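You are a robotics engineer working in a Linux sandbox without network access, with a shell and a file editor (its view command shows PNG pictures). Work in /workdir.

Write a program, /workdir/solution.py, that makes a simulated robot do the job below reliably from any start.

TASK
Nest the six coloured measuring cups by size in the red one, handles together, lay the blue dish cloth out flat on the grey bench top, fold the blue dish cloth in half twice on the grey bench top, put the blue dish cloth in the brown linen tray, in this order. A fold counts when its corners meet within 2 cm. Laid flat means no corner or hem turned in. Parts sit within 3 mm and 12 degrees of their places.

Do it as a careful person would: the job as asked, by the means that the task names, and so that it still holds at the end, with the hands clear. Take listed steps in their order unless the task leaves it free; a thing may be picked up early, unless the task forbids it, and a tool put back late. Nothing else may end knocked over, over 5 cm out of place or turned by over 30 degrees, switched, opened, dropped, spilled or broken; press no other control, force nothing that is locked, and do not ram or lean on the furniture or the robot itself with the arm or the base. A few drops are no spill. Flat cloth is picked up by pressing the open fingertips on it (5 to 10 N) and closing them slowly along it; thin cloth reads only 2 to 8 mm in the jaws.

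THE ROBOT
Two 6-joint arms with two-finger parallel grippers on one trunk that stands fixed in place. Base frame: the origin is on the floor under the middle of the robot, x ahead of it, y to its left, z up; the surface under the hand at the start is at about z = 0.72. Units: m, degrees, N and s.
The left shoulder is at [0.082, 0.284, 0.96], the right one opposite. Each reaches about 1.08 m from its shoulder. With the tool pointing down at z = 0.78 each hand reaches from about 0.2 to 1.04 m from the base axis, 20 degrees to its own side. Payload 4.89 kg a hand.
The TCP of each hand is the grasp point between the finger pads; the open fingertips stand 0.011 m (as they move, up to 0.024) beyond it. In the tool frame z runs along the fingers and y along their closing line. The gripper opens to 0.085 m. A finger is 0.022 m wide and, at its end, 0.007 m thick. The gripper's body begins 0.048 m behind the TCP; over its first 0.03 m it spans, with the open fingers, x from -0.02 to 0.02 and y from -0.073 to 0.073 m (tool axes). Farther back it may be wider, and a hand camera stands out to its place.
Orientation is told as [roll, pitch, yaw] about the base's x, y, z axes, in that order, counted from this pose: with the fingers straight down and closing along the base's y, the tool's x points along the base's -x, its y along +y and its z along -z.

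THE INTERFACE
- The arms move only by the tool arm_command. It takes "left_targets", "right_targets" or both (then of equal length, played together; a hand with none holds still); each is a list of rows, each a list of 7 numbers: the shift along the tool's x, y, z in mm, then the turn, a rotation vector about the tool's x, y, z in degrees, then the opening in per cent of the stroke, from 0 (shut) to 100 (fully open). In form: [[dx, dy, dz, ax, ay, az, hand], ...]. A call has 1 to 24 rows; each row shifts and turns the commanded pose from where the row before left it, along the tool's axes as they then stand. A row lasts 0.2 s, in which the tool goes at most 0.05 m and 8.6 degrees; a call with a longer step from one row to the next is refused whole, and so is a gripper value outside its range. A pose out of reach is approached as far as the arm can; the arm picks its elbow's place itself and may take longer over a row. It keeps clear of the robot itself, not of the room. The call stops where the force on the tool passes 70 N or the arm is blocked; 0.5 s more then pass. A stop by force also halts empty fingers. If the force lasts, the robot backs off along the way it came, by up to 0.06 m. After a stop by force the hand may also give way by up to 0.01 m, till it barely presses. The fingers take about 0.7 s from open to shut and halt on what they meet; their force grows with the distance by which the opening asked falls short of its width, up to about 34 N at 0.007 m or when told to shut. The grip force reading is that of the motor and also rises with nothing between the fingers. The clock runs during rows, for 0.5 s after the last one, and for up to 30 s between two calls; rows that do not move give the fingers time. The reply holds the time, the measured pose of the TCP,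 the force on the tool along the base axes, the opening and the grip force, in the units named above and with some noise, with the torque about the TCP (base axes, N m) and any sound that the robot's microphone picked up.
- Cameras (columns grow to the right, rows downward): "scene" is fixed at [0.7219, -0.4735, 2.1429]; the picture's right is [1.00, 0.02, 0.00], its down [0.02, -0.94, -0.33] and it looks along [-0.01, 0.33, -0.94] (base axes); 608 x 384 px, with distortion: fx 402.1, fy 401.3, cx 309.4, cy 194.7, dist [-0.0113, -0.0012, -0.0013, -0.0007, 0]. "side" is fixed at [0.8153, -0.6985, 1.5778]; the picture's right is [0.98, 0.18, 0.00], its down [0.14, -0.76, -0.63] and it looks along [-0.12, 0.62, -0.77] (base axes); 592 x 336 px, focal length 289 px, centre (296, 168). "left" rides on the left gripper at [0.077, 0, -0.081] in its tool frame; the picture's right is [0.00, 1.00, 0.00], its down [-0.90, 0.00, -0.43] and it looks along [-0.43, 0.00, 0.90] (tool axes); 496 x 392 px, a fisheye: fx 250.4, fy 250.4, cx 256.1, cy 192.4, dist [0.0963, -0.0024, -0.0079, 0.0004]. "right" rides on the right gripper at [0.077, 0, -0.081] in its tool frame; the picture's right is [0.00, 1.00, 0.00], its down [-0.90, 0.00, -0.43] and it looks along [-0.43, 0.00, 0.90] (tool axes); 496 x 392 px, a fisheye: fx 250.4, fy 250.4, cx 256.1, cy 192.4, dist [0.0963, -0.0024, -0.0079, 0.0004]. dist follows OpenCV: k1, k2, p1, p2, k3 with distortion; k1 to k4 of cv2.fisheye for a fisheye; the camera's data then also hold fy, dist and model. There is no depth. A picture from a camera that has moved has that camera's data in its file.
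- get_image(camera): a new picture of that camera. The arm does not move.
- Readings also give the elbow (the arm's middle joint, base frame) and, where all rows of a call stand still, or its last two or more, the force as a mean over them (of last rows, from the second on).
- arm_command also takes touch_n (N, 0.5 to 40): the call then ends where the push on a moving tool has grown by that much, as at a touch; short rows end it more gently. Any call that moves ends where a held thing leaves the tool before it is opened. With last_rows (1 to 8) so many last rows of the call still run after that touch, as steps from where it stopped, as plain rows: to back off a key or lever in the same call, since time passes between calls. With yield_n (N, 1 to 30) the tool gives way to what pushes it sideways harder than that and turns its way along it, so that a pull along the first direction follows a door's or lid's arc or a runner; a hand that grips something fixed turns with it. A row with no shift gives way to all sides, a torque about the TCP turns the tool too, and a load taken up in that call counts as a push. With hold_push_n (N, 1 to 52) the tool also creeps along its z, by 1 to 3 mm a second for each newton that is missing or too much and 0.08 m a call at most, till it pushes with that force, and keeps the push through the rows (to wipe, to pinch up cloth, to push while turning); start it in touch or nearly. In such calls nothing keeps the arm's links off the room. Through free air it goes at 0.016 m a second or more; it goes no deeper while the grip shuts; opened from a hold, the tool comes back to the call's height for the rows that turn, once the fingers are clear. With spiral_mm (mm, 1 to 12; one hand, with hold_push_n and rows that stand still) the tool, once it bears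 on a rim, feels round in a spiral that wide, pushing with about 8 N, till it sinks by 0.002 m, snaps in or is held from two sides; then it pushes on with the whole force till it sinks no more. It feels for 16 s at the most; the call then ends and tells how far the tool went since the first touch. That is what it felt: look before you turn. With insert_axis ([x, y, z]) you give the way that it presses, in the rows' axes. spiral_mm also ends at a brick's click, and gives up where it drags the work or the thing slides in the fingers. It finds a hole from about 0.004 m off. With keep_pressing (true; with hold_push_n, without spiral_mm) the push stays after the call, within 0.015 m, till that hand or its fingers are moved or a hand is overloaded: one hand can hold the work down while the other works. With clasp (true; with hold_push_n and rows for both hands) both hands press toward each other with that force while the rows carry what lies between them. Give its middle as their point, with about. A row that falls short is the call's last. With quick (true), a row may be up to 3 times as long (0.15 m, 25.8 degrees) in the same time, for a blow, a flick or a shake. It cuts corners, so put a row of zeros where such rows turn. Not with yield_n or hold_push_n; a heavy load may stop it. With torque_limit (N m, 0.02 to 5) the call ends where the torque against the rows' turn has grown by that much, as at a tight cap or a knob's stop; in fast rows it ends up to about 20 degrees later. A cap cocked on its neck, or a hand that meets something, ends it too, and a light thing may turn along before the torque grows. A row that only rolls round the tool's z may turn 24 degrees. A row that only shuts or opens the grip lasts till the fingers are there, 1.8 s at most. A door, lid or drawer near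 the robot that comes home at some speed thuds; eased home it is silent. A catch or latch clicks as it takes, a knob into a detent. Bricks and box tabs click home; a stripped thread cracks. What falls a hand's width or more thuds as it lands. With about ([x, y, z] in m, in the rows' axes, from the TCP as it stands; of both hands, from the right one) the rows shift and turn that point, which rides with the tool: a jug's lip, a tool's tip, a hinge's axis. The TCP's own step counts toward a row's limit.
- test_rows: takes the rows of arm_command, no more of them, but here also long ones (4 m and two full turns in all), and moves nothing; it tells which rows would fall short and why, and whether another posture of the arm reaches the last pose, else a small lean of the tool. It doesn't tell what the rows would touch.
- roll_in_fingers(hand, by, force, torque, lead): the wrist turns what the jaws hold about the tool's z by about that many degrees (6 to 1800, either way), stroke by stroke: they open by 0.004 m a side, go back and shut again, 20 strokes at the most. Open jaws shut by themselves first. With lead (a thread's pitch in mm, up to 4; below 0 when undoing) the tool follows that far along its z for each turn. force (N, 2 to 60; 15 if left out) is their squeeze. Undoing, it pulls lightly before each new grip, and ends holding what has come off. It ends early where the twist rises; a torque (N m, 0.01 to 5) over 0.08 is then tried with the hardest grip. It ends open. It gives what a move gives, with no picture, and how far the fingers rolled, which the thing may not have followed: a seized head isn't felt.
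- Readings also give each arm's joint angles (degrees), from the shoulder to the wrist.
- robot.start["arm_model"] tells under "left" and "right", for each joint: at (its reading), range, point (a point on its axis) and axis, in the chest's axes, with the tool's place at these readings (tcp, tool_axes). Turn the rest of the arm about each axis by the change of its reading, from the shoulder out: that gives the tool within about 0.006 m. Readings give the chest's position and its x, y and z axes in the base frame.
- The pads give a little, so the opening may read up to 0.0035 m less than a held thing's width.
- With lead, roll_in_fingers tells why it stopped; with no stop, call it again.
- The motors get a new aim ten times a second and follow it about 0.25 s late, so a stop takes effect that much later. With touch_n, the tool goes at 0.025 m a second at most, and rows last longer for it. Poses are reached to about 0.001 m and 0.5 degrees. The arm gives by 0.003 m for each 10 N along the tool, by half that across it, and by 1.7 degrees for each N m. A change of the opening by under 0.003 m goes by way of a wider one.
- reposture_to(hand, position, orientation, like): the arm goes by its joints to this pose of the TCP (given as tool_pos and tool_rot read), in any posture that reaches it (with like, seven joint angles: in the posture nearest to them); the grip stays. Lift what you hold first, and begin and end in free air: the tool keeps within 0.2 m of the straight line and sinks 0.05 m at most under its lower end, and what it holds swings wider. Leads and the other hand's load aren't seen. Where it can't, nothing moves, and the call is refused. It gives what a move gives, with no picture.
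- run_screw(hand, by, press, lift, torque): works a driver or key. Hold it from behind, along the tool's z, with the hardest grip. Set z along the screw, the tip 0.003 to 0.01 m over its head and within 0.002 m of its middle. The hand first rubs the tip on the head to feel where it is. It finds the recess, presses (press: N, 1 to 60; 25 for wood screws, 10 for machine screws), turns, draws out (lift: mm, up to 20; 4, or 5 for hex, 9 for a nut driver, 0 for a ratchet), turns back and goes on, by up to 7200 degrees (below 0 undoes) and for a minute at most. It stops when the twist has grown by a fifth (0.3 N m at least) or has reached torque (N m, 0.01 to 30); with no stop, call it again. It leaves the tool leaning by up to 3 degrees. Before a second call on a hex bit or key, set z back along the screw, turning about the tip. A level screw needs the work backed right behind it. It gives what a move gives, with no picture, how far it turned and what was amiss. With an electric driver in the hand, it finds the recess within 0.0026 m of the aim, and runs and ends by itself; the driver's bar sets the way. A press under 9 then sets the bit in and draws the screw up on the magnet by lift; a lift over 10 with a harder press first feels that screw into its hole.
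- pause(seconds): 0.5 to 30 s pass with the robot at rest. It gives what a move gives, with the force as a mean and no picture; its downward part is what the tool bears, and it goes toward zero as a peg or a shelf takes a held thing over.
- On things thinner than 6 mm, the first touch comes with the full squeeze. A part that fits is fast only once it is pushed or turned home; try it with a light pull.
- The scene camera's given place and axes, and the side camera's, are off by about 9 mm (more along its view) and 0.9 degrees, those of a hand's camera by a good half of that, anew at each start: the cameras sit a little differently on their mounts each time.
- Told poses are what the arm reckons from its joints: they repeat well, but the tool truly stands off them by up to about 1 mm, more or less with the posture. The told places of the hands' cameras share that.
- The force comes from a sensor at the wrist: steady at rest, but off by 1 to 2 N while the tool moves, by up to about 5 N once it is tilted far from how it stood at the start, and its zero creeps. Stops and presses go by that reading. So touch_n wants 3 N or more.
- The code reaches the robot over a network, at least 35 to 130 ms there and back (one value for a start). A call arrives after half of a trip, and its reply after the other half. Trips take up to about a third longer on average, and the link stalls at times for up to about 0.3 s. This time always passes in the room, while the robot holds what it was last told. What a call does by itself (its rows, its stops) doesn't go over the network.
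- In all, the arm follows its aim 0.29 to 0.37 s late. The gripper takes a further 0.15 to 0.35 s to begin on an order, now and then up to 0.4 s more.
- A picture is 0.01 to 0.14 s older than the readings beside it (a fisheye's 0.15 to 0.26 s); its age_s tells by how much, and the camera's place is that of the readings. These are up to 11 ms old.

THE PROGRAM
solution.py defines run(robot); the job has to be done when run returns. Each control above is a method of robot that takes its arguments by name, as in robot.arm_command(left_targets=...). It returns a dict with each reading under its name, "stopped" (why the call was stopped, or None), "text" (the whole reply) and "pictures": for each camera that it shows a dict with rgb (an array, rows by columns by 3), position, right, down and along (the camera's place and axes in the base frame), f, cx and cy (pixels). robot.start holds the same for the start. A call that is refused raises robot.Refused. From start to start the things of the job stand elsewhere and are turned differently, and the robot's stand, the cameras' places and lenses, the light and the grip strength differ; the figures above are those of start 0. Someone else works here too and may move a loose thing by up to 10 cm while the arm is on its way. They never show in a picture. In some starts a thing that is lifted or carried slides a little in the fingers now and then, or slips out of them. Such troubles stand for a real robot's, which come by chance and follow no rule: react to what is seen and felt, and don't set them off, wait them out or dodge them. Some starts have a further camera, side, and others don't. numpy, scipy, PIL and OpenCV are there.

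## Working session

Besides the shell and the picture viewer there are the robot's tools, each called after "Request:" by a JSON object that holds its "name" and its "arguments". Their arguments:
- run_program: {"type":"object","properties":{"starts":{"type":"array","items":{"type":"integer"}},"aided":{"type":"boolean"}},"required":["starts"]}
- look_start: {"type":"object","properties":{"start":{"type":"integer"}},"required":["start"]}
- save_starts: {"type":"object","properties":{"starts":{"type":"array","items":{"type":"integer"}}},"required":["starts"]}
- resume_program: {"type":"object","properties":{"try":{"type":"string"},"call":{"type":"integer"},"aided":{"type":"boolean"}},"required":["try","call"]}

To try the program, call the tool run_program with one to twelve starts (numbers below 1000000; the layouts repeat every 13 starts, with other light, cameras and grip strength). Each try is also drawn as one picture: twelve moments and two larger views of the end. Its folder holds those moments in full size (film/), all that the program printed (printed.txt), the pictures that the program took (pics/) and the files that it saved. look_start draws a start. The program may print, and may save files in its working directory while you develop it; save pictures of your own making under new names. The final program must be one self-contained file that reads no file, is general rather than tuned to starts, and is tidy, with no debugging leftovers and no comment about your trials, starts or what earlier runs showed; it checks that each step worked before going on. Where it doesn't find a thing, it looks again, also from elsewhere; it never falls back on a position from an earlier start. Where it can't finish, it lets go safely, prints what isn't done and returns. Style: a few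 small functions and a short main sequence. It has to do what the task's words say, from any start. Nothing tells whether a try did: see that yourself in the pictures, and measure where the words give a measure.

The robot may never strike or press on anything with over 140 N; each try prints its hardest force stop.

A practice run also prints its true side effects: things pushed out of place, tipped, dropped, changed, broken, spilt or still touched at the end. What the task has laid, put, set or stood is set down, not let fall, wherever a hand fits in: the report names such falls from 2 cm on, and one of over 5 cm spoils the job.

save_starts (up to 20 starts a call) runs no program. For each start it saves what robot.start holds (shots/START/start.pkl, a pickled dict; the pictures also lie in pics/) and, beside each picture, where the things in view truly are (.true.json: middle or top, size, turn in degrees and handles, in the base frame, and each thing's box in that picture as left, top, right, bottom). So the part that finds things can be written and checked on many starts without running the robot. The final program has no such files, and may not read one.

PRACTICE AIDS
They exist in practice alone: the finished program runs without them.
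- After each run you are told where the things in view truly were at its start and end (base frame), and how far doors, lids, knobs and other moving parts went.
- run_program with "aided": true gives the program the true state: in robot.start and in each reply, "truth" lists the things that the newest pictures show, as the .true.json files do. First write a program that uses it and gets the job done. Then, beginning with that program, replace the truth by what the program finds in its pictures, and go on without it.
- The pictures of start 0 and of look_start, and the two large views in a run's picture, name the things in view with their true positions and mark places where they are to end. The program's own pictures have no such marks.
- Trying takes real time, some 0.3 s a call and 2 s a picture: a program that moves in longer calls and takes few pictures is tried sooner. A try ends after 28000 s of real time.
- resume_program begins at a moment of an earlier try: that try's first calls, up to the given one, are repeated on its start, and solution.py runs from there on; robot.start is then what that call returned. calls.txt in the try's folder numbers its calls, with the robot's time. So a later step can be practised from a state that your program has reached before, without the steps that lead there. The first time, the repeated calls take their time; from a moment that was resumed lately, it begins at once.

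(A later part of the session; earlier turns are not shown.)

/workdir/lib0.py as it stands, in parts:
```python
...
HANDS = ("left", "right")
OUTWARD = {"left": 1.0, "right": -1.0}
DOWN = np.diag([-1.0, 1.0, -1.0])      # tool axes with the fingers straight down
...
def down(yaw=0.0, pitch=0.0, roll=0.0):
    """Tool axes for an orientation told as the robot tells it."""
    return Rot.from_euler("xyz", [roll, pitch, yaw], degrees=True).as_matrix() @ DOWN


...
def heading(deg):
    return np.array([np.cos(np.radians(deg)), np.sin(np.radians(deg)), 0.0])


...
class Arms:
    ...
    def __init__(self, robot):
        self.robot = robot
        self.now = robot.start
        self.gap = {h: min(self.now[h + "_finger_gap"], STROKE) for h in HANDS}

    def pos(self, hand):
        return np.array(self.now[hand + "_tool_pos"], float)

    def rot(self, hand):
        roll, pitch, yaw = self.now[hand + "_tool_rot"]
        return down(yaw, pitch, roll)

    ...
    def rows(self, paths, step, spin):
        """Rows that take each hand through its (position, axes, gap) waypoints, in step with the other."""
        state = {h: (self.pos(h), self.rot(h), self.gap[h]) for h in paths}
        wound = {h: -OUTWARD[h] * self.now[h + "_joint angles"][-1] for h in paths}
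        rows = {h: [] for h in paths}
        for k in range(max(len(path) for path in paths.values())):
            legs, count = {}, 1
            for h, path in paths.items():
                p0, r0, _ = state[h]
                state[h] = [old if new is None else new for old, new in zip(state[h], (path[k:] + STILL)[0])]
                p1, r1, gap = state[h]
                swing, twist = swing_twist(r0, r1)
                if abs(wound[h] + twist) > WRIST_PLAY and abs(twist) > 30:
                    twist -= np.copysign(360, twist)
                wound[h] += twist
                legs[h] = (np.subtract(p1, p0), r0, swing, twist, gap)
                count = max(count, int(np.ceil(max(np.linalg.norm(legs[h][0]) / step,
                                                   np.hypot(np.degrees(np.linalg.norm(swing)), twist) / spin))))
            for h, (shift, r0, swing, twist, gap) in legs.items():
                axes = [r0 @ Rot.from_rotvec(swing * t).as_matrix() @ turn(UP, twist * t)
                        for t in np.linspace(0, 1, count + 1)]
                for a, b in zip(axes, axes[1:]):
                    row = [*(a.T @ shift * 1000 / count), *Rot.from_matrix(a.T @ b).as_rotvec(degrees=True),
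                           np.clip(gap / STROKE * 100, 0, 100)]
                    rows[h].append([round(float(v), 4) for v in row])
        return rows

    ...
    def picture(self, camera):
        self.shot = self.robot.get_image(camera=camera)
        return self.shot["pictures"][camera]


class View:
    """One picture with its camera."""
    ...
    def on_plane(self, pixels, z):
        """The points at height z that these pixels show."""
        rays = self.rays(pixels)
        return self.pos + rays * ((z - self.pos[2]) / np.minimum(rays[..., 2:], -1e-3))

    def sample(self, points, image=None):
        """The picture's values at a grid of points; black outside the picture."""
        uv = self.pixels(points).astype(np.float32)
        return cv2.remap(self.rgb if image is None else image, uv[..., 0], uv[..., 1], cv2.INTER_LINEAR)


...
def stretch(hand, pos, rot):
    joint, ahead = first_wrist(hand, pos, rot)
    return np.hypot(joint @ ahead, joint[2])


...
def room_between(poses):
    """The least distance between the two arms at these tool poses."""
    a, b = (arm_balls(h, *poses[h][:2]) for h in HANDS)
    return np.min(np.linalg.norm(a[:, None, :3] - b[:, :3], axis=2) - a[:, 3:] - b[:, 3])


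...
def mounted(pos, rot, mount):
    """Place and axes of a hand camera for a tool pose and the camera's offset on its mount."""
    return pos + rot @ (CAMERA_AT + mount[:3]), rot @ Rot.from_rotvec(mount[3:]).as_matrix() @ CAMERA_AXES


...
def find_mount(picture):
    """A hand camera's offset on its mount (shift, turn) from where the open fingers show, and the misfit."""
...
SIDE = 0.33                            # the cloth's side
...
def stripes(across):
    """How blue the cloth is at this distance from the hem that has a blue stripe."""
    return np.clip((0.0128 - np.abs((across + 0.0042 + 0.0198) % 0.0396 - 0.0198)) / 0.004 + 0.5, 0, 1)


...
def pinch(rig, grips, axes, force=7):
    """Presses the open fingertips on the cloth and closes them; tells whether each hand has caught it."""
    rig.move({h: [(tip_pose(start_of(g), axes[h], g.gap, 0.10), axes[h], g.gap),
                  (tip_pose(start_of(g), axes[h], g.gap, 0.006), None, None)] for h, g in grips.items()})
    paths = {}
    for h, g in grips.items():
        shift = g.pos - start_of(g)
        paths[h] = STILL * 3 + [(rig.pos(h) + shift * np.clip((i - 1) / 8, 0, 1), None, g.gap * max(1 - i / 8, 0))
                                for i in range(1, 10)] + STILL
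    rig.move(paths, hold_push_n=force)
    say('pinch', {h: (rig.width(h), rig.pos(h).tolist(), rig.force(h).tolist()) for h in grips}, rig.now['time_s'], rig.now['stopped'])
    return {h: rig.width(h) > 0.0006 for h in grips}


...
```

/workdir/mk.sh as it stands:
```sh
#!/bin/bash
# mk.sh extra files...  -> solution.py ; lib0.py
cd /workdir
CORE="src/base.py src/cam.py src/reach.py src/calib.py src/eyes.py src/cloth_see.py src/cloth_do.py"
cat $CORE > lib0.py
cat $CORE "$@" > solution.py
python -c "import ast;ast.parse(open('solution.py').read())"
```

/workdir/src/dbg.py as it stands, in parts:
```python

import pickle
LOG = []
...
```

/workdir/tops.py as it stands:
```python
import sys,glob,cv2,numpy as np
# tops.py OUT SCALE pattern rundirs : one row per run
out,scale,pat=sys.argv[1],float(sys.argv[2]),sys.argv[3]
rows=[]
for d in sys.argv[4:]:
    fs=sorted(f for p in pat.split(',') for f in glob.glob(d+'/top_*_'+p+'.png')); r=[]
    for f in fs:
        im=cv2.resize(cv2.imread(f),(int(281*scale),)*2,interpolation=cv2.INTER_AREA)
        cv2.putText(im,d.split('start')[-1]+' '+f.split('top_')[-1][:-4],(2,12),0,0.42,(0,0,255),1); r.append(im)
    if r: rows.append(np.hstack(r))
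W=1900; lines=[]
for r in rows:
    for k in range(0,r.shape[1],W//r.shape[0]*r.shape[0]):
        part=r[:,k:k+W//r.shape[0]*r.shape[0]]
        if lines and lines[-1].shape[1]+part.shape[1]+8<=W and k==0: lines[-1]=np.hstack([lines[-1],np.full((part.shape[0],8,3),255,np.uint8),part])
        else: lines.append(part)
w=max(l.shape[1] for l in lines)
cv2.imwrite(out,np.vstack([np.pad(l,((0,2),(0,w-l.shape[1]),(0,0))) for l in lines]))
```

Request:
{"name": "run_program", "arguments": {"starts": [1,5,6,7,8,10,11,12], "aided": true}}

```text
start 1: the program crashed; ended at 0 s after 0 calls; force stops 0; side effects: none; picture: runs/007_start1/film.png
truly, at the start (base frame, m): orange nesting cup middle [0.764, 0.463, 0.75], turned 46.0 degrees; yellow nesting cup middle [0.519, 0.34, 0.76], turned -90.0 degrees; green nesting cup middle [0.827, 0.186, 0.76], turned -31.0 degrees; blue nesting cup middle [0.623, 0.336, 0.76], turned -90.0 degrees; purple nesting cup middle [0.571, 0.255, 0.76], turned 90.0 degrees; blue dish cloth middle [0.612, -0.096, 0.741], its own corners [[0.55, -0.092, 0.721], [0.564, -0.186, 0.721], [0.636, -0.17, 0.721], [0.697, 0.012, 0.721]], 22% lying open; grey bench top top [0.789, -0.04, 0.72], turned -90.0 degrees; linen tray top [0.718, -0.419, 0.725], turned -90.0 degrees; brown linen tray middle [0.718, -0.419, 0.735], turned -90.0 degrees; red nesting cup middle [0.675, 0.245, 0.76], turned 90.0 degrees; drying board middle [0.644, 0.295, 0.726], turned -90.0 degrees
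truly, at the end (base frame, m): orange nesting cup middle [0.764, 0.463, 0.75], turned 46.0 degrees; yellow nesting cup middle [0.519, 0.34, 0.76], turned -90.0 degrees; green nesting cup middle [0.827, 0.186, 0.76], turned -31.0 degrees; blue nesting cup middle [0.623, 0.336, 0.76], turned -90.0 degrees; purple nesting cup middle [0.571, 0.255, 0.76], turned 90.0 degrees; blue dish cloth middle [0.612, -0.096, 0.741], its own corners [[0.55, -0.092, 0.721], [0.564, -0.186, 0.721], [0.636, -0.17, 0.721], [0.697, 0.012, 0.721]], 22% lying open; grey bench top top [0.789, -0.04, 0.72], turned -90.0 degrees; linen tray top [0.718, -0.419, 0.725], turned -90.0 degrees; brown linen tray middle [0.718, -0.419, 0.735], turned -90.0 degrees; red nesting cup middle [0.675, 0.245, 0.76], turned 90.0 degrees; drying board middle [0.644, 0.295, 0.726], turned -90.0 degrees
Traceback (most recent call last):
  File "solution.py", line 692, in run
    t0 = time.time()
         ^^^^
NameError: name 'time' is not defined. Did you forget to import 'time'?

start 5: the program crashed; ended at 0 s after 0 calls; force stops 0; side effects: none; picture: runs/007_start5/film.png
truly, at the start (base frame, m): orange nesting cup middle [0.862, 0.414, 0.76], turned 3.0 degrees; yellow nesting cup middle [0.605, 0.402, 0.76], turned -27.0 degrees; green nesting cup middle [0.915, 0.224, 0.76], turned -33.0 degrees; blue nesting cup middle [0.723, 0.336, 0.76], turned -90.0 degrees; purple nesting cup middle [0.615, 0.231, 0.76], turned 102.0 degrees; blue dish cloth middle [0.709, -0.074, 0.743], its own corners [[0.656, -0.065, 0.721], [0.662, -0.158, 0.721], [0.694, -0.155, 0.721], [0.805, 0.047, 0.721]], 23% lying open; grey bench top top [0.889, -0.04, 0.72], turned -90.0 degrees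; linen tray top [0.832, -0.434, 0.725], turned -128.0 degrees; red nesting cup middle [0.775, 0.245, 0.76], turned 90.0 degrees; drying board middle [0.744, 0.295, 0.726], turned -90.0 degrees
truly, at the end (base frame, m): orange nesting cup middle [0.862, 0.414, 0.76], turned 3.0 degrees; yellow nesting cup middle [0.605, 0.402, 0.76], turned -27.0 degrees; green nesting cup middle [0.915, 0.224, 0.76], turned -33.0 degrees; blue nesting cup middle [0.723, 0.336, 0.76], turned -90.0 degrees; purple nesting cup middle [0.615, 0.231, 0.76], turned 102.0 degrees; blue dish cloth middle [0.709, -0.074, 0.743], its own corners [[0.656, -0.065, 0.721], [0.662, -0.158, 0.721], [0.694, -0.155, 0.721], [0.805, 0.047, 0.721]], 23% lying open; grey bench top top [0.889, -0.04, 0.72], turned -90.0 degrees; linen tray top [0.832, -0.434, 0.725], turned -128.0 degrees; red nesting cup middle [0.775, 0.245, 0.76], turned 90.0 degrees; drying board middle [0.744, 0.295, 0.726], turned -90.0 degrees
Traceback (most recent call last):
  File "solution.py", line 692, in run
    t0 = time.time()
         ^^^^
NameError: name 'time' is not defined. Did you forget to import 'time'?

start 6: the program crashed; ended at 0 s after 0 calls; force stops 0; side effects: none; picture: runs/007_start6/film.png
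truly, at the start (base frame, m): orange nesting cup middle [0.682, 0.491, 0.76], turned 75.0 degrees; yellow nesting cup middle [0.459, 0.408, 0.76], turned -128.0 degrees; green nesting cup middle [0.78, 0.254, 0.76], turned 40.0 degrees; blue nesting cup middle [0.573, 0.386, 0.76], turned -90.0 degrees; purple nesting cup middle [0.506, 0.228, 0.76], turned -131.0 degrees; blue dish cloth middle [0.64, -0.016, 0.744], its own corners [[0.579, -0.019, 0.721], [0.61, -0.12, 0.721], [0.645, -0.099, 0.721], [0.682, 0.144, 0.725]], 22% lying open; grey bench top top [0.739, 0.01, 0.72], turned -90.0 degrees; linen tray top [0.591, -0.346, 0.725], turned -65.0 degrees; red nesting cup middle [0.625, 0.295, 0.76], turned 90.0 degrees; drying board middle [0.594, 0.345, 0.726], turned -90.0 degrees; brown linen tray middle [0.591, -0.346, 0.735], turned -65.0 degrees
truly, at the end (base frame, m): orange nesting cup middle [0.682, 0.491, 0.76], turned 75.0 degrees; yellow nesting cup middle [0.459, 0.408, 0.76], turned -128.0 degrees; green nesting cup middle [0.78, 0.254, 0.76], turned 40.0 degrees; blue nesting cup middle [0.573, 0.386, 0.76], turned -90.0 degrees; purple nesting cup middle [0.506, 0.228, 0.76], turned -131.0 degrees; blue dish cloth middle [0.64, -0.016, 0.744], its own corners [[0.579, -0.019, 0.721], [0.61, -0.12, 0.721], [0.645, -0.099, 0.721], [0.682, 0.144, 0.725]], 22% lying open; grey bench top top [0.739, 0.01, 0.72], turned -90.0 degrees; linen tray top [0.591, -0.346, 0.725], turned -65.0 degrees; red nesting cup middle [0.625, 0.295, 0.76], turned 90.0 degrees; drying board middle [0.594, 0.345, 0.726], turned -90.0 degrees; brown linen tray middle [0.591, -0.346, 0.735], turned -65.0 degrees
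Traceback (most recent call last):
  File "solution.py", line 692, in run
    t0 = time.time()
         ^^^^
NameError: name 'time' is not defined. Did you forget to import 'time'?

start 7: the program crashed; ended at 0 s after 0 calls; force stops 0; side effects: none; picture: runs/007_start7/film.png
truly, at the start (base frame, m): orange nesting cup middle [0.677, 0.392, 0.76], turned -90.0 degrees; yellow nesting cup middle [0.452, 0.46, 0.76], turned 100.0 degrees; green nesting cup middle [0.812, 0.194, 0.738], turned -33.0 degrees; blue nesting cup middle [0.573, 0.386, 0.76], turned -90.0 degrees; purple nesting cup middle [0.515, 0.234, 0.748], turned 96.0 degrees; blue dish cloth middle [0.659, -0.074, 0.746], its own corners [[0.61, -0.081, 0.721], [0.637, -0.179, 0.721], [0.691, -0.15, 0.721], [0.715, 0.044, 0.721]], 20% lying open; grey bench top top [0.739, 0.01, 0.72], turned -90.0 degrees; linen tray top [0.712, -0.358, 0.725], turned -105.0 degrees; red nesting cup middle [0.625, 0.295, 0.76], turned 90.0 degrees; drying board middle [0.594, 0.345, 0.726], turned -90.0 degrees; brown linen tray middle [0.712, -0.358, 0.735], turned -105.0 degrees
truly, at the end (base frame, m): orange nesting cup middle [0.677, 0.392, 0.76], turned -90.0 degrees; yellow nesting cup middle [0.452, 0.46, 0.76], turned 100.0 degrees; green nesting cup middle [0.812, 0.194, 0.738], turned -33.0 degrees; blue nesting cup middle [0.573, 0.386, 0.76], turned -90.0 degrees; purple nesting cup middle [0.515, 0.234, 0.748], turned 96.0 degrees; blue dish cloth middle [0.659, -0.074, 0.746], its own corners [[0.61, -0.081, 0.721], [0.637, -0.179, 0.721], [0.691, -0.15, 0.721], [0.715, 0.044, 0.721]], 20% lying open; grey bench top top [0.739, 0.01, 0.72], turned -90.0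 degrees; linen tray top [0.712, -0.358, 0.725], turned -105.0 degrees; red nesting cup middle [0.625, 0.295, 0.76], turned 90.0 degrees; drying board middle [0.594, 0.345, 0.726], turned -90.0 degrees; brown linen tray middle [0.712, -0.358, 0.735], turned -105.0 degrees
Traceback (most recent call last):
  File "solution.py", line 692, in run
    t0 = time.time()
         ^^^^
NameError: name 'time' is not defined. Did you forget to import 'time'?

start 8: the program crashed; ended at 0 s after 0 calls; force stops 0; side effects: none; picture: runs/007_start8/film.png
truly, at the start (base frame, m): orange nesting cup middle [0.727, 0.342, 0.76], turned -90.0 degrees; yellow nesting cup middle [0.509, 0.376, 0.76], turned -108.0 degrees; green nesting cup middle [0.874, 0.315, 0.748], turned -17.0 degrees; blue nesting cup middle [0.623, 0.336, 0.76], turned -90.0 degrees; purple nesting cup middle [0.552, 0.186, 0.76], turned 148.0 degrees; blue dish cloth middle [0.712, -0.09, 0.744], its own corners [[0.659, -0.12, 0.721], [0.708, -0.211, 0.721], [0.734, -0.145, 0.721], [0.715, 0.06, 0.721]], 23% lying open; grey bench top top [0.789, -0.04, 0.72], turned -90.0 degrees; linen tray top [0.728, -0.39, 0.725], turned -75.0 degrees; drying board middle [0.644, 0.295, 0.726], turned -90.0 degrees; red nesting cup middle [0.675, 0.245, 0.76], turned 90.0 degrees; brown linen tray middle [0.728, -0.39, 0.735], turned -75.0 degrees
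truly, at the end (base frame, m): orange nesting cup middle [0.727, 0.342, 0.76], turned -90.0 degrees; yellow nesting cup middle [0.509, 0.376, 0.76], turned -108.0 degrees; green nesting cup middle [0.874, 0.315, 0.748], turned -17.0 degrees; blue nesting cup middle [0.623, 0.336, 0.76], turned -90.0 degrees; purple nesting cup middle [0.552, 0.186, 0.76], turned 148.0 degrees; blue dish cloth middle [0.712, -0.09, 0.744], its own corners [[0.659, -0.12, 0.721], [0.708, -0.211, 0.721], [0.734, -0.145, 0.721], [0.715, 0.06, 0.721]], 23% lying open; grey bench top top [0.789, -0.04, 0.72], turned -90.0 degrees; linen tray top [0.728, -0.39, 0.725], turned -75.0 degrees; drying board middle [0.644, 0.295, 0.726], turned -90.0 degrees; red nesting cup middle [0.675, 0.245, 0.76], turned 90.0 degrees; brown linen tray middle [0.728, -0.39, 0.735], turned -75.0 degrees
Traceback (most recent call last):
  File "solution.py", line 692, in run
    t0 = time.time()
         ^^^^
NameError: name 'time' is not defined. Did you forget to import 'time'?

start 10: the program crashed; ended at 0 s after 0 calls; force stops 0; side effects: none; picture: runs/007_start10/film.png
truly, at the start (base frame, m): orange nesting cup middle [0.85, 0.412, 0.76], turned 28.0 degrees; yellow nesting cup middle [0.583, 0.335, 0.76], turned 100.0 degrees; green nesting cup middle [0.971, 0.198, 0.745], turned 11.0 degrees; blue nesting cup middle [0.723, 0.336, 0.76], turned -90.0 degrees; purple nesting cup middle [0.683, 0.182, 0.76], turned -98.0 degrees; blue dish cloth middle [0.744, -0.044, 0.744], its own corners [[0.686, -0.055, 0.721], [0.726, -0.14, 0.721], [0.78, -0.11, 0.721], [0.755, 0.093, 0.731]], 20% lying open; grey bench top top [0.889, -0.04, 0.72], turned -90.0 degrees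; linen tray top [0.796, -0.427, 0.725], turned -70.0 degrees; drying board middle [0.744, 0.295, 0.726], turned -90.0 degrees; red nesting cup middle [0.775, 0.245, 0.76], turned 90.0 degrees
truly, at the end (base frame, m): orange nesting cup middle [0.85, 0.412, 0.76], turned 28.0 degrees; yellow nesting cup middle [0.583, 0.335, 0.76], turned 100.0 degrees; green nesting cup middle [0.971, 0.198, 0.745], turned 11.0 degrees; blue nesting cup middle [0.723, 0.336, 0.76], turned -90.0 degrees; purple nesting cup middle [0.683, 0.182, 0.76], turned -98.0 degrees; blue dish cloth middle [0.744, -0.044, 0.744], its own corners [[0.686, -0.055, 0.721], [0.726, -0.14, 0.721], [0.78, -0.11, 0.721], [0.755, 0.093, 0.731]], 20% lying open; grey bench top top [0.889, -0.04, 0.72], turned -90.0 degrees; linen tray top [0.796, -0.427, 0.725], turned -70.0 degrees; drying board middle [0.744, 0.295, 0.726], turned -90.0 degrees; red nesting cup middle [0.775, 0.245, 0.76], turned 90.0 degrees
Traceback (most recent call last):
  File "solution.py", line 692, in run
    t0 = time.time()
         ^^^^
NameError: name 'time' is not defined. Did you forget to import 'time'?

start 11: the program crashed; ended at 0 s after 0 calls; force stops 0; side effects: none; picture: runs/007_start11/film.png
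truly, at the start (base frame, m): orange nesting cup middle [0.85, 0.443, 0.756], turned -9.0 degrees; yellow nesting cup middle [0.588, 0.375, 0.76], turned 86.0 degrees; green nesting cup middle [0.863, 0.166, 0.76], turned -91.0 degrees; blue nesting cup middle [0.716, 0.415, 0.76], turned 83.0 degrees; purple nesting cup middle [0.624, 0.184, 0.76], turned -179.0 degrees; blue dish cloth middle [0.716, -0.066, 0.742], its own corners [[0.662, -0.059, 0.721], [0.678, -0.152, 0.721], [0.703, -0.136, 0.722], [0.819, 0.02, 0.721]], 22% lying open; grey bench top top [0.889, -0.04, 0.72], turned -90.0 degrees; linen tray top [0.87, -0.423, 0.725], turned -121.0 degrees; drying board middle [0.744, 0.295, 0.726], turned -90.0 degrees; red nesting cup middle [0.775, 0.245, 0.76], turned 90.0 degrees
truly, at the end (base frame, m): orange nesting cup middle [0.85, 0.443, 0.756], turned -9.0 degrees; yellow nesting cup middle [0.588, 0.375, 0.76], turned 86.0 degrees; green nesting cup middle [0.863, 0.166, 0.76], turned -91.0 degrees; blue nesting cup middle [0.716, 0.415, 0.76], turned 83.0 degrees; purple nesting cup middle [0.624, 0.184, 0.76], turned -179.0 degrees; blue dish cloth middle [0.716, -0.066, 0.742], its own corners [[0.662, -0.059, 0.721], [0.678, -0.152, 0.721], [0.703, -0.136, 0.722], [0.819, 0.02, 0.721]], 22% lying open; grey bench top top [0.889, -0.04, 0.72], turned -90.0 degrees; linen tray top [0.87, -0.423, 0.725], turned -121.0 degrees; drying board middle [0.744, 0.295, 0.726], turned -90.0 degrees; red nesting cup middle [0.775, 0.245, 0.76], turned 90.0 degrees
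Traceback (most recent call last):
  File "solution.py", line 692, in run
    t0 = time.time()
         ^^^^
NameError: name 'time' is not defined. Did you forget to import 'time'?

start 12: the program crashed; ended at 0 s after 0 calls; force stops 0; side effects: none; picture: runs/007_start12/film.png
truly, at the start (base frame, m): orange nesting cup middle [0.727, 0.342, 0.76], turned -90.0 degrees; yellow nesting cup middle [0.491, 0.425, 0.76], turned 95.0 degrees; green nesting cup middle [0.876, 0.231, 0.738], turned -14.0 degrees; blue nesting cup middle [0.623, 0.336, 0.76], turned -90.0 degrees; purple nesting cup middle [0.511, 0.265, 0.76], turned 161.0 degrees; blue dish cloth middle [0.609, -0.072, 0.744], its own corners [[0.556, -0.075, 0.721], [0.601, -0.155, 0.721], [0.615, -0.127, 0.721], [0.649, 0.063, 0.721]], 22% lying open; grey bench top top [0.789, -0.04, 0.72], turned -90.0 degrees; linen tray top [0.727, -0.394, 0.725], turned -124.0 degrees; drying board middle [0.644, 0.295, 0.726], turned -90.0 degrees; red nesting cup middle [0.675, 0.245, 0.76], turned 90.0 degrees; brown linen tray middle [0.727, -0.394, 0.735], turned -124.0 degrees
truly, at the end (base frame, m): orange nesting cup middle [0.727, 0.342, 0.76], turned -90.0 degrees; yellow nesting cup middle [0.491, 0.425, 0.76], turned 95.0 degrees; green nesting cup middle [0.876, 0.231, 0.738], turned -14.0 degrees; blue nesting cup middle [0.623, 0.336, 0.76], turned -90.0 degrees; purple nesting cup middle [0.511, 0.265, 0.76], turned 161.0 degrees; blue dish cloth middle [0.609, -0.072, 0.744], its own corners [[0.556, -0.075, 0.721], [0.601, -0.155, 0.721], [0.615, -0.127, 0.721], [0.649, 0.063, 0.721]], 22% lying open; grey bench top top [0.789, -0.04, 0.72], turned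 -90.0 degrees; linen tray top [0.727, -0.394, 0.725], turned -124.0 degrees; drying board middle [0.644, 0.295, 0.726], turned -90.0 degrees; red nesting cup middle [0.675, 0.245, 0.76], turned 90.0 degrees; brown linen tray middle [0.727, -0.394, 0.735], turned -124.0 degrees
Traceback (most recent call last):
  File "solution.py", line 692, in run
    t0 = time.time()
         ^^^^
NameError: name 'time' is not defined. Did you forget to import 'time'?
```

```bash
cd /workdir && sed -i 's/^import pickle$/import pickle, time/' src/dbg.py && cat > mock.py <<'EOF'
"""Kinematic smoke test: mock.py START [flat] -- runs solution.py on a fake robot with a planar picture of the start."""
import sys, os, pickle, json, glob, runpy
sys.path.insert(0, '/workdir')
from lib0 import *
n = int(sys.argv[1]); mode = sys.argv[2] if len(sys.argv) > 2 else 'heap'
S = pickle.load(open(f'/workdir/shots/{n}/start.pkl', 'rb'))
T = {}
for f in glob.glob(f'/workdir/shots/{n}/pics/*.true.json'):
    for t in json.load(open(f))['things']: T[t['name']] = t
class Refused(Exception): pass
class Mock:
    Refused = Refused
    def __init__(s):
        s.start = dict(S); s.start['truth'] = list(T.values()); s.now = {k: v for k, v in S.items() if k != 'pictures'}; s.calls = 0
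        s.pose = {h: [np.array(S[h + '_tool_pos']), down(*np.array(S[h + '_tool_rot'])[::-1])] for h in HANDS}
    def reply(s, **k):
        s.calls += 1
        if s.calls > 1500: raise SystemExit('too many calls')
        for h in HANDS:
            s.now[h + '_tool_pos'] = s.pose[h][0].tolist(); s.now[h + '_tool_rot'] = Rot.from_matrix(s.pose[h][1] @ DOWN).as_euler('xyz', degrees=True).tolist()
        return {**s.now, 'stopped': None, 'text': '', 'pictures': {}, 'truth': s.start['truth'], **k}
    def arm_command(s, left_targets=None, right_targets=None, quick=False, **k):
        assert set(k) <= {'touch_n', 'hold_push_n', 'last_rows', 'yield_n', 'spiral_mm', 'keep_pressing', 'about', 'insert_axis'}, k
        R = {h: r for h, r in zip(HANDS, (left_targets, right_targets)) if r is not None}
        assert len({len(r) for r in R.values()}) == 1 and 1 <= len(next(iter(R.values()))) <= 24
        json.dumps(R); json.dumps(k)
        for i in range(len(next(iter(R.values())))):
            for h, rows in R.items():
                r = np.array(rows[i]); f = 3 if quick else 1
                assert np.linalg.norm(r[:3]) <= 50 * f and np.linalg.norm(r[3:6]) <= 8.6 * f and 0 <= r[6] <= 100, r
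                p, m = s.pose[h]; s.pose[h] = [p + m @ r[:3] / 1000, m @ Rot.from_rotvec(r[3:6], degrees=True).as_matrix()]
                s.now[h + '_finger_gap'] = max(r[6] / 100 * 0.0852, 0.002)
                j = list(s.now[h + '_joint angles']); j[-1] -= OUTWARD[h] * r[5]; s.now[h + '_joint angles'] = j
                if stretch(h, *s.pose[h]) > 0.815: print('reach', s.calls, h, s.pose[h][0].round(3), round(stretch(h, *s.pose[h]), 3))
            if room_between(s.pose) < 0: print('crowd', s.calls, round(room_between(s.pose), 3), [s.pose[h][0].round(2) for h in HANDS])
            s.now['time_s'] += 0.2
        s.now['time_s'] += 0.6
        return s.reply()
    def pause(s, seconds): return s.reply()
    def get_image(s, camera):
        p = dict(S['pictures'][camera])
        if camera in HANDS:
            mount = find_mount(p)[0] if camera not in MOUNT else MOUNT[camera]; MOUNT[camera] = mount
            v = View(p); v.pos, v.axes = mounted(*s.pose[camera], mount)
            h, w = v.rgb.shape[:2]; pts = v.on_plane(np.stack(np.meshgrid(np.arange(w), np.arange(h)), -1), 0.73)
            im = View(S['pictures']['side' if 'side' in S['pictures'] else 'scene']).sample(pts)
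            if mode == 'flat':
                c = np.array(T['blue dish cloth']['centre']); u = (pts - c) @ heading(3) + SIDE / 2; t = (pts - c) @ heading(93) + SIDE / 2
                inside = (u > 0) & (u < SIDE) & (t > 0) & (t < SIDE); b = stripes(t)[..., None]
                im[inside] = (b * [48, 79, 130] + (1 - b) * 150)[inside]
            p['rgb'] = im
        return {'pictures': {camera: p}, 'truth': s.start['truth']}
MOUNT = {}
os.makedirs('/tmp/mock', exist_ok=True); os.chdir('/tmp/mock'); os.system('rm -f /tmp/mock/*')
m = Mock(); runpy.run_path('/workdir/solution.py')['run'](m); print('calls', m.calls, 'time', round(m.now['time_s']))
EOF
./mk.sh src/dbg.py src/exp5.py; time python mock.py 5 | uniq | tail -30; time python mock.py 7 flat | tail -30; head -c 1500 /tmp/mock/out.txt
```

```text
4
calls 33 time 103
4
calls 33 time 92
edge 0.394 lane -0.0229 {'left': (array([-0.00403088,  0.00053194,  0.00192941, -0.00338885,  0.00086193,
        0.0045807 ]), np.float64(0.09940569325635475)), 'right': (array([-0.00124896,  0.00430428, -0.00332285, -0.00635187, -0.00145995,
        0.00251891]), np.float64(0.24030707396729975))}
SEE 0 2.0 open 0.2 [0.163, 0.102, 0.061, 0.195] [[0.61, -0.081, 0.721], [0.637, -0.179, 0.721], [0.691, -0.15, 0.721], [0.715, 0.044, 0.721]] area 1.0131 [(1, 0.99, [0.483, 0.083]), (1, 0.99, [0.818, 0.101]), (0, 0.98, [0.5, -0.251]), (0, 0.98, [0.836, -0.234])]
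pinch {'left': (0.002, [0.4940897015903994, 0.027915820706805136, 0.7482690999999999], [0.0, 0.0, 0.0]), 'right': (0.002, [0.5053996023062426, -0.1947471823995835, 0.7482689072646327], [0.0, 0.0, 0.0])} 8.4 None
taut 0.235 None [0.0, 0.0, 0.0] [0.0, 0.0, 0.0]
pic 1 hang side 13.4 ([[0.61, -0.081, 0.721], [0.637, -0.179, 0.721], [0.691, -0.15, 0.721], [0.715, 0.044, 0.721]], 0.2, 0.79)
laid False True 2 0.235 [0.002, 0.002]
SEE 1 23.2 open 0.2 [0.163, 0.102, 0.061, 0.195] [[0.61, -0.081, 0.721], [0.637, -0.179, 0.721], [0.691, -0.15, 0.721], [0.715, 0.044, 0.721]] area 1.0131 [(1, 0.99, [0.483, 0.083]), (1, 0.99, [0.818, 0.101]), (0, 0.98, [0.5, -0.251]), (0, 0.98, [0.836, -0.234])]
pinch {'left': (0.002, [0.8129527997200942, 0.0445076292199804, 0.7482688175693729], [0.0, 0.0, 0.0]), 'right': (0.002, [0.8246128411097776, -0.17808046999904714, 0.748268511899023], [0.0, 0.0, 0.0])} 29.8 None
taut 0.235 None [0.0, 0.0, 0.0] [0.
real	0m4.128s
user	0m4.475s
sys	0m0.160s

real	0m4.454s
user	0m4.775s
sys	0m0.144s
```

Request:
{"name": "run_program", "arguments": {"starts": [1,5,6,7,8,10,11,12], "aided": true}}

```text
start 1: the program ran to its end; ended at 116 s after 42 calls; force stops 0; side effects: none; picture: runs/008_start1/film.png
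truly, at the start (base frame, m): orange nesting cup middle [0.764, 0.463, 0.75], turned 46.0 degrees; yellow nesting cup middle [0.519, 0.34, 0.76], turned -90.0 degrees; green nesting cup middle [0.827, 0.186, 0.76], turned -31.0 degrees; blue nesting cup middle [0.623, 0.336, 0.76], turned -90.0 degrees; purple nesting cup middle [0.571, 0.255, 0.76], turned 90.0 degrees; blue dish cloth middle [0.612, -0.096, 0.741], its own corners [[0.55, -0.092, 0.721], [0.564, -0.186, 0.721], [0.636, -0.17, 0.721], [0.697, 0.012, 0.721]], 22% lying open; grey bench top top [0.789, -0.04, 0.72], turned -90.0 degrees; linen tray top [0.718, -0.419, 0.725], turned -90.0 degrees; brown linen tray middle [0.718, -0.419, 0.735], turned -90.0 degrees; red nesting cup middle [0.675, 0.245, 0.76], turned 90.0 degrees; drying board middle [0.644, 0.295, 0.726], turned -90.0 degrees
truly, at the end (base frame, m): orange nesting cup middle [0.764, 0.463, 0.75], turned 46.0 degrees; yellow nesting cup middle [0.519, 0.34, 0.76], turned -90.0 degrees; green nesting cup middle [0.827, 0.186, 0.76], turned -31.0 degrees; blue nesting cup middle [0.623, 0.336, 0.76], turned -90.0 degrees; purple nesting cup middle [0.571, 0.255, 0.76], turned 90.0 degrees; blue dish cloth middle [0.654, -0.094, 0.722], its own corners [[0.818, -0.263, 0.721], [0.488, -0.246, 0.724], [0.492, 0.066, 0.721], [0.816, 0.066, 0.723]], 96% lying open; grey bench top top [0.789, -0.04, 0.72], turned -90.0 degrees; linen tray top [0.718, -0.419, 0.725], turned -90.0 degrees; drying board middle [0.644, 0.295, 0.726], turned -90.0 degrees; red nesting cup middle [0.675, 0.245, 0.76], turned 90.0 degrees; door lever middle [0.339, 0.772, 1.021], turned to -0.0 degrees (shut 0.0, open 40.0)
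truly, parts that move: door lever turns from 0 (shut) to 40 (open) degrees: -0 at the start, -0 to -0 on the way, -0 at the end
261

start 5: the program ran to its end; ended at 108 s after 39 calls; force stops 0; side effects: none; picture: runs/008_start5/film.png
truly, at the start (base frame, m): orange nesting cup middle [0.862, 0.414, 0.76], turned 3.0 degrees; yellow nesting cup middle [0.605, 0.402, 0.76], turned -27.0 degrees; green nesting cup middle [0.915, 0.224, 0.76], turned -33.0 degrees; blue nesting cup middle [0.723, 0.336, 0.76], turned -90.0 degrees; purple nesting cup middle [0.615, 0.231, 0.76], turned 102.0 degrees; blue dish cloth middle [0.709, -0.074, 0.743], its own corners [[0.656, -0.065, 0.721], [0.662, -0.158, 0.721], [0.694, -0.155, 0.721], [0.805, 0.047, 0.721]], 23% lying open; grey bench top top [0.889, -0.04, 0.72], turned -90.0 degrees; linen tray top [0.832, -0.434, 0.725], turned -128.0 degrees; red nesting cup middle [0.775, 0.245, 0.76], turned 90.0 degrees; drying board middle [0.744, 0.295, 0.726], turned -90.0 degrees
truly, at the end (base frame, m): orange nesting cup middle [0.862, 0.414, 0.76], turned 3.0 degrees; yellow nesting cup middle [0.605, 0.402, 0.76], turned -27.0 degrees; green nesting cup middle [0.915, 0.224, 0.76], turned -33.0 degrees; blue nesting cup middle [0.723, 0.336, 0.76], turned -90.0 degrees; purple nesting cup middle [0.615, 0.231, 0.76], turned 102.0 degrees; blue dish cloth middle [0.895, -0.089, 0.733], its own corners [[0.809, 0.042, 0.721], [0.783, -0.129, 0.723], [0.887, -0.147, 0.721], [0.877, 0.021, 0.728]], 35% lying open; grey bench top top [0.889, -0.04, 0.72], turned -90.0 degrees; linen tray top [0.832, -0.434, 0.725], turned -128.0 degrees; drying board middle [0.744, 0.295, 0.726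], turned -90.0 degrees; door lever middle [0.439, 0.772, 1.021], turned to -0.0 degrees (shut 0.0, open 40.0); red nesting cup middle [0.775, 0.245, 0.76], turned 90.0 degrees
truly, parts that move: door lever turns from 0 (shut) to 40 (open) degrees: -0 at the start, -0 to -0 on the way, -0 at the end
258

start 6: the program ran to its end; ended at 105 s after 37 calls; force stops 0; side effects: none; picture: runs/008_start6/film.png
truly, at the start (base frame, m): orange nesting cup middle [0.682, 0.491, 0.76], turned 75.0 degrees; yellow nesting cup middle [0.459, 0.408, 0.76], turned -128.0 degrees; green nesting cup middle [0.78, 0.254, 0.76], turned 40.0 degrees; blue nesting cup middle [0.573, 0.386, 0.76], turned -90.0 degrees; purple nesting cup middle [0.506, 0.228, 0.76], turned -131.0 degrees; blue dish cloth middle [0.64, -0.016, 0.744], its own corners [[0.579, -0.019, 0.721], [0.61, -0.12, 0.721], [0.645, -0.099, 0.721], [0.682, 0.144, 0.725]], 22% lying open; grey bench top top [0.739, 0.01, 0.72], turned -90.0 degrees; linen tray top [0.591, -0.346, 0.725], turned -65.0 degrees; red nesting cup middle [0.625, 0.295, 0.76], turned 90.0 degrees; drying board middle [0.594, 0.345, 0.726], turned -90.0 degrees; brown linen tray middle [0.591, -0.346, 0.735], turned -65.0 degrees
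truly, at the end (base frame, m): orange nesting cup middle [0.682, 0.491, 0.76], turned 75.0 degrees; yellow nesting cup middle [0.459, 0.408, 0.76], turned -128.0 degrees; green nesting cup middle [0.78, 0.254, 0.76], turned 40.0 degrees; blue nesting cup middle [0.573, 0.386, 0.76], turned -90.0 degrees; purple nesting cup middle [0.506, 0.228, 0.76], turned -131.0 degrees; blue dish cloth middle [0.765, -0.018, 0.734], its own corners [[0.648, -0.063, 0.721], [0.769, -0.178, 0.722], [0.656, 0.019, 0.721], [0.726, 0.152, 0.721]], 37% lying open; grey bench top top [0.739, 0.01, 0.72], turned -90.0 degrees; linen tray top [0.591, -0.346, 0.725], turned -65.0 degrees; drying board middle [0.594, 0.345, 0.726], turned -90.0 degrees; red nesting cup middle [0.625, 0.295, 0.76], turned 90.0 degrees
294

start 7: the program ran to its end; ended at 121 s after 37 calls; force stops 0; side effects: none; picture: runs/008_start7/film.png
truly, at the start (base frame, m): orange nesting cup middle [0.677, 0.392, 0.76], turned -90.0 degrees; yellow nesting cup middle [0.452, 0.46, 0.76], turned 100.0 degrees; green nesting cup middle [0.812, 0.194, 0.738], turned -33.0 degrees; blue nesting cup middle [0.573, 0.386, 0.76], turned -90.0 degrees; purple nesting cup middle [0.515, 0.234, 0.748], turned 96.0 degrees; blue dish cloth middle [0.659, -0.074, 0.746], its own corners [[0.61, -0.081, 0.721], [0.637, -0.179, 0.721], [0.691, -0.15, 0.721], [0.715, 0.044, 0.721]], 20% lying open; grey bench top top [0.739, 0.01, 0.72], turned -90.0 degrees; linen tray top [0.712, -0.358, 0.725], turned -105.0 degrees; red nesting cup middle [0.625, 0.295, 0.76], turned 90.0 degrees; drying board middle [0.594, 0.345, 0.726], turned -90.0 degrees; brown linen tray middle [0.712, -0.358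, 0.735], turned -105.0 degrees
truly, at the end (base frame, m): orange nesting cup middle [0.677, 0.392, 0.76], turned -90.0 degrees; yellow nesting cup middle [0.452, 0.46, 0.76], turned 100.0 degrees; green nesting cup middle [0.812, 0.194, 0.738], turned -33.0 degrees; blue nesting cup middle [0.573, 0.386, 0.76], turned -90.0 degrees; purple nesting cup middle [0.515, 0.234, 0.748], turned 96.0 degrees; blue dish cloth middle [0.729, 0.03, 0.73], its own corners [[0.737, -0.17, 0.721], [0.672, 0.067, 0.722], [0.692, 0.063, 0.724], [0.568, 0.026, 0.722]], 37% lying open; grey bench top top [0.739, 0.01, 0.72], turned -90.0 degrees; linen tray top [0.712, -0.358, 0.725], turned -105.0 degrees; drying board middle [0.594, 0.345, 0.726], turned -90.0 degrees; red nesting cup middle [0.625, 0.295, 0.76], turned 90.0 degrees
300

start 8: the program ran to its end; ended at 121 s after 42 calls; force stops 0; side effects: none; picture: runs/008_start8/film.png
truly, at the start (base frame, m): orange nesting cup middle [0.727, 0.342, 0.76], turned -90.0 degrees; yellow nesting cup middle [0.509, 0.376, 0.76], turned -108.0 degrees; green nesting cup middle [0.874, 0.315, 0.748], turned -17.0 degrees; blue nesting cup middle [0.623, 0.336, 0.76], turned -90.0 degrees; purple nesting cup middle [0.552, 0.186, 0.76], turned 148.0 degrees; blue dish cloth middle [0.712, -0.09, 0.744], its own corners [[0.659, -0.12, 0.721], [0.708, -0.211, 0.721], [0.734, -0.145, 0.721], [0.715, 0.06, 0.721]], 23% lying open; grey bench top top [0.789, -0.04, 0.72], turned -90.0 degrees; linen tray top [0.728, -0.39, 0.725], turned -75.0 degrees; drying board middle [0.644, 0.295, 0.726], turned -90.0 degrees; red nesting cup middle [0.675, 0.245, 0.76], turned 90.0 degrees; brown linen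 tray middle [0.728, -0.39, 0.735], turned -75.0 degrees
truly, at the end (base frame, m): orange nesting cup middle [0.727, 0.342, 0.76], turned -90.0 degrees; yellow nesting cup middle [0.509, 0.376, 0.76], turned -108.0 degrees; green nesting cup middle [0.874, 0.315, 0.748], turned -17.0 degrees; blue nesting cup middle [0.623, 0.336, 0.76], turned -90.0 degrees; purple nesting cup middle [0.552, 0.186, 0.76], turned 148.0 degrees; blue dish cloth middle [0.681, -0.067, 0.722], its own corners [[0.848, -0.23, 0.721], [0.521, -0.231, 0.73], [0.513, 0.102, 0.721], [0.843, 0.098, 0.726]], 100% lying open; grey bench top top [0.789, -0.04, 0.72], turned -90.0 degrees; linen tray top [0.728, -0.39, 0.725], turned -75.0 degrees; drying board middle [0.644, 0.295, 0.726], turned -90.0 degrees; red nesting cup middle [0.675, 0.245, 0.76], turned 90.0 degrees
truly, parts that move: door lever turns from 0 (shut) to 40 (open) degrees: -0 at the start, -0 to -0 on the way, -0 at the end
249

start 10: the program ran to its end; ended at 129 s after 42 calls; force stops 0; side effects: none; picture: runs/008_start10/film.png
truly, at the start (base frame, m): orange nesting cup middle [0.85, 0.412, 0.76], turned 28.0 degrees; yellow nesting cup middle [0.583, 0.335, 0.76], turned 100.0 degrees; green nesting cup middle [0.971, 0.198, 0.745], turned 11.0 degrees; blue nesting cup middle [0.723, 0.336, 0.76], turned -90.0 degrees; purple nesting cup middle [0.683, 0.182, 0.76], turned -98.0 degrees; blue dish cloth middle [0.744, -0.044, 0.744], its own corners [[0.686, -0.055, 0.721], [0.726, -0.14, 0.721], [0.78, -0.11, 0.721], [0.755, 0.093, 0.731]], 20% lying open; grey bench top top [0.889, -0.04, 0.72], turned -90.0 degrees; linen tray top [0.796, -0.427, 0.725], turned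 -70.0 degrees; drying board middle [0.744, 0.295, 0.726], turned -90.0 degrees; red nesting cup middle [0.775, 0.245, 0.76], turned 90.0 degrees
truly, at the end (base frame, m): orange nesting cup middle [0.85, 0.412, 0.76], turned 28.0 degrees; yellow nesting cup middle [0.583, 0.335, 0.76], turned 100.0 degrees; green nesting cup middle [0.971, 0.198, 0.745], turned 11.0 degrees; blue nesting cup middle [0.723, 0.336, 0.76], turned -90.0 degrees; purple nesting cup middle [0.683, 0.182, 0.76], turned -98.0 degrees; blue dish cloth middle [0.911, -0.139, 0.738], its own corners [[0.955, -0.097, 0.721], [0.872, -0.14, 0.721], [0.874, -0.159, 0.729], [0.891, 0.019, 0.721]], 28% lying open; grey bench top top [0.889, -0.04, 0.72], turned -90.0 degrees; linen tray top [0.796, -0.427, 0.725], turned -70.0 degrees; drying board middle [0.744, 0.295, 0.726], turned -90.0 degrees; red nesting cup middle [0.775, 0.245, 0.76], turned 90.0 degrees
truly, parts that move: door lever turns from 0 (shut) to 40 (open) degrees: -0 at the start, -0 to -0 on the way, -0 at the end
306

start 11: the program ran to its end; ended at 122 s after 37 calls; force stops 0; side effects: none; picture: runs/008_start11/film.png
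truly, at the start (base frame, m): orange nesting cup middle [0.85, 0.443, 0.756], turned -9.0 degrees; yellow nesting cup middle [0.588, 0.375, 0.76], turned 86.0 degrees; green nesting cup middle [0.863, 0.166, 0.76], turned -91.0 degrees; blue nesting cup middle [0.716, 0.415, 0.76], turned 83.0 degrees; purple nesting cup middle [0.624, 0.184, 0.76], turned -179.0 degrees; blue dish cloth middle [0.716, -0.066, 0.742], its own corners [[0.662, -0.059, 0.721], [0.678, -0.152, 0.721], [0.703, -0.136, 0.722], [0.819, 0.02, 0.721]], 22% lying open; grey bench top top [0.889, -0.04, 0.72], turned -90.0 degrees; linen tray top [0.87, -0.423, 0.725], turned -121.0 degrees; drying board middle [0.744, 0.295, 0.726], turned -90.0 degrees; red nesting cup middle [0.775, 0.245, 0.76], turned 90.0 degrees
truly, at the end (base frame, m): orange nesting cup middle [0.85, 0.443, 0.756], turned -9.0 degrees; yellow nesting cup middle [0.588, 0.375, 0.76], turned 86.0 degrees; green nesting cup middle [0.844, 0.166, 0.76], turned -109.0 degrees; blue nesting cup middle [0.717, 0.415, 0.76], turned 83.0 degrees; purple nesting cup middle [0.624, 0.184, 0.76], turned -179.0 degrees; blue dish cloth middle [0.914, -0.107, 0.727], its own corners [[0.882, 0.01, 0.723], [0.914, 0.095, 0.721], [0.9, -0.148, 0.721], [0.918, -0.176, 0.731]], 47% lying open; grey bench top top [0.889, -0.04, 0.72], turned -90.0 degrees; linen tray top [0.87, -0.423, 0.725], turned -121.0 degrees; drying board middle [0.744, 0.295, 0.726], turned -90.0 degrees; door lever middle [0.439, 0.772, 1.021], turned to -0.0 degrees (shut 0.0, open 40.0); red nesting cup middle [0.779, 0.272, 0.76], turned 98.0 degrees
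truly, parts that move: door lever turns from 0 (shut) to 40 (open) degrees: -0 at the start, -0 to -0 on the way, -0 at the end
278

start 12: the program ran to its end; ended at 122 s after 44 calls; force stops 0; side effects: none; picture: runs/008_start12/film.png
truly, at the start (base frame, m): orange nesting cup middle [0.727, 0.342, 0.76], turned -90.0 degrees; yellow nesting cup middle [0.491, 0.425, 0.76], turned 95.0 degrees; green nesting cup middle [0.876, 0.231, 0.738], turned -14.0 degrees; blue nesting cup middle [0.623, 0.336, 0.76], turned -90.0 degrees; purple nesting cup middle [0.511, 0.265, 0.76], turned 161.0 degrees; blue dish cloth middle [0.609, -0.072, 0.744], its own corners [[0.556, -0.075, 0.721], [0.601, -0.155, 0.721], [0.615, -0.127, 0.721], [0.649, 0.063, 0.721]], 22% lying open; grey bench top top [0.789, -0.04, 0.72], turned -90.0 degrees; linen tray top [0.727, -0.394, 0.725], turned -124.0 degrees; drying board middle [0.644, 0.295, 0.726], turned -90.0 degrees; red nesting cup middle [0.675, 0.245, 0.76], turned 90.0 degrees; brown linen tray middle [0.727, -0.394, 0.735], turned -124.0 degrees
truly, at the end (base frame, m): orange nesting cup middle [0.727, 0.342, 0.76], turned -90.0 degrees; yellow nesting cup middle [0.491, 0.425, 0.76], turned 95.0 degrees; green nesting cup middle [0.876, 0.231, 0.738], turned -14.0 degrees; blue nesting cup middle [0.623, 0.336, 0.76], turned -90.0 degrees; purple nesting cup middle [0.511, 0.265, 0.76], turned 161.0 degrees; blue dish cloth middle [0.678, -0.058, 0.723], its own corners [[0.842, -0.178, 0.721], [0.519, -0.226, 0.728], [0.51, 0.109, 0.721], [0.842, 0.104, 0.721]], 95% lying open; grey bench top top [0.789, -0.04, 0.72], turned -90.0 degrees; linen tray top [0.727,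 -0.394, 0.725], turned -124.0 degrees; drying board middle [0.644, 0.295, 0.726], turned -90.0 degrees; red nesting cup middle [0.675, 0.245, 0.76], turned 90.0 degrees
265
```

```bash
cd /workdir && python tops.py view/a.png 0.66 'p*' runs/008_start{1,5,6,7,8,10,11,12}; for n in 1 8 12 7; do echo == $n; grep -E '^(SEE|laid|taut|!!)' runs/008_start$n/out.txt | sed -E 's/\[\[.*\]\] area/area/' | cut -c1-130 | sed -E 's/\[\(.*//'; done
```

```text
== 1
SEE 0 2.7 open 0.22 [0.18, 0.095, 0.074, 0.192] area 0.1927 
taut 0.271 stopped in row 16 (right hand): the force on the tool changed by as much as was asked; the commanded pose now lies on t
laid True False 0 0.259 [0.0036, 0.0027]
SEE 1 30.1 open 0.53 [0.246, 0.237, 0.208, 0.092] area 0.5062 
taut 0.2787 None [0.3, -1.3, -0.6] [-0.2, 0.9, -0.2]
laid True False 0 0.2787 [0.0027, 0.0021]
SEE 2 62.2 open 0.37 [0.251, 0.193, 0.183, 0.168] area 0.339 
taut 0.2441 stopped in row 9 (left hand): the force on the tool changed by as much as was asked; the commanded pose now lies on th
laid True False 0 0.2321 [0.0027, 0.0024]
SEE 3 92.7 open 0.65 [0.309, 0.167, 0.329, 0.134] area 0.5787 
taut 0.2346 None [0.4, -0.2, -1.7] [0.2, -0.2, -0.1]
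laid False True 0 0.2346 [0.0024, 0.0024]
SEE 4 115.9 open 0.96 [0.329, 0.33, 0.312, 0.324] area 0.9373 
== 8
SEE 0 2.8 open 0.23 [0.189, 0.103, 0.071, 0.206] area 0.1968 
taut 0.2796 None [-0.1, -0.8, -0.3] [0.2, 0.7, 0.3]
laid True False 0 0.2796 [0.0032, 0.0027]
SEE 1 37.7 open 0.38 [0.27, 0.146, 0.091, 0.274] area 0.3566 
taut 0.2505 stopped in row 8 (right hand): the force on the tool changed by as much as was asked; the commanded pose now lies on t
laid True False 0 0.2385 [0.0027, 0.002]
SEE 2 70.1 open 0.62 [0.288, 0.175, 0.33, 0.108] area 0.5829 
taut 0.2338 None [1.2, -0.2, -1.0] [0.2, 0.4, 0.0]
laid False True 0 0.2338 [0.0027, 0.0027]
SEE 3 94.4 open 0.95 [0.329, 0.309, 0.308, 0.326] area 0.9346 
taut 0.2332 None [-0.1, -0.4, 0.2] [-0.4, 0.4, 0.3]
laid True True 0 0.2332 [0.0024, 0.0027]
SEE 4 120.4 open 1.0 [0.328, 0.327, 0.333, 0.33] area 0.9742 
== 12
SEE 0 2.7 open 0.22 [0.166, 0.092, 0.031, 0.193] area 0.1942 
taut 0.2549 stopped in row 13 (right hand): the force on the tool changed by as much as was asked; the commanded pose now lies on 
laid True False 1 0.2429 [0.0068, 0.0029]
SEE 1 32.9 open 0.44 [0.199, 0.222, 0.154, 0.177] area 0.4278 
taut 0.1676 stopped in row 3 (left hand): the force on the tool changed by as much as was asked; the commanded pose now lies on th
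laid True False 1 0.1556 [0.0044, 0.002]
SEE 2 65.3 open 0.41 [0.149, 0.167, 0.305, 0.121] area 0.3887 
taut 0.2362 None [-0.3, 0.2, 0.3] [-0.2, 0.4, -0.3]
laid False True 1 0.2362 [0.0023, 0.0023]
SEE 3 96.9 open 0.96 [0.329, 0.309, 0.327, 0.33] area 0.9362 
taut 0.235 None [0.3, -0.2, 0.8] [-0.5, 0.0, -0.2]
laid True True 1 0.235 [0.0023, 0.0023]
SEE 4 122.4 open 0.95 [0.282, 0.327, 0.335, 0.332] area 0.9417 
== 7
SEE 0 2.8 open 0.2 [0.163, 0.102, 0.061, 0.195] area 0.1712 
taut 0.2802 None [0.3, -1.0, 0.2] [-0.6, 1.3, -0.1]
laid True False 2 0.2802 [0.0032, 0.0028]
SEE 1 36.8 open 0.34 [0.167, 0.223, 0.186, 0.189] area 0.3036 
SEE 2 52.2 open 0.33 [0.147, 0.228, 0.192, 0.172] area 0.3051 
taut 0.2396 stopped in row 5 (left hand): the force on the tool changed by as much as was asked; the commanded pose now lies on th
laid True False 2 0.2276 [0.0032, 0.0069]
SEE 3 88.7 open 0.52 [0.218, 0.244, 0.194, 0.092] area 0.5161 
taut 0.2786 None [0.5, -1.2, 0.4] [-0.9, 0.9, -0.8]
laid True False 2 0.2786 [0.0021, 0.0021]
SEE 4 121.2 open 0.37 [0.259, 0.246, 0.02, 0.129] area 0.3543 
```

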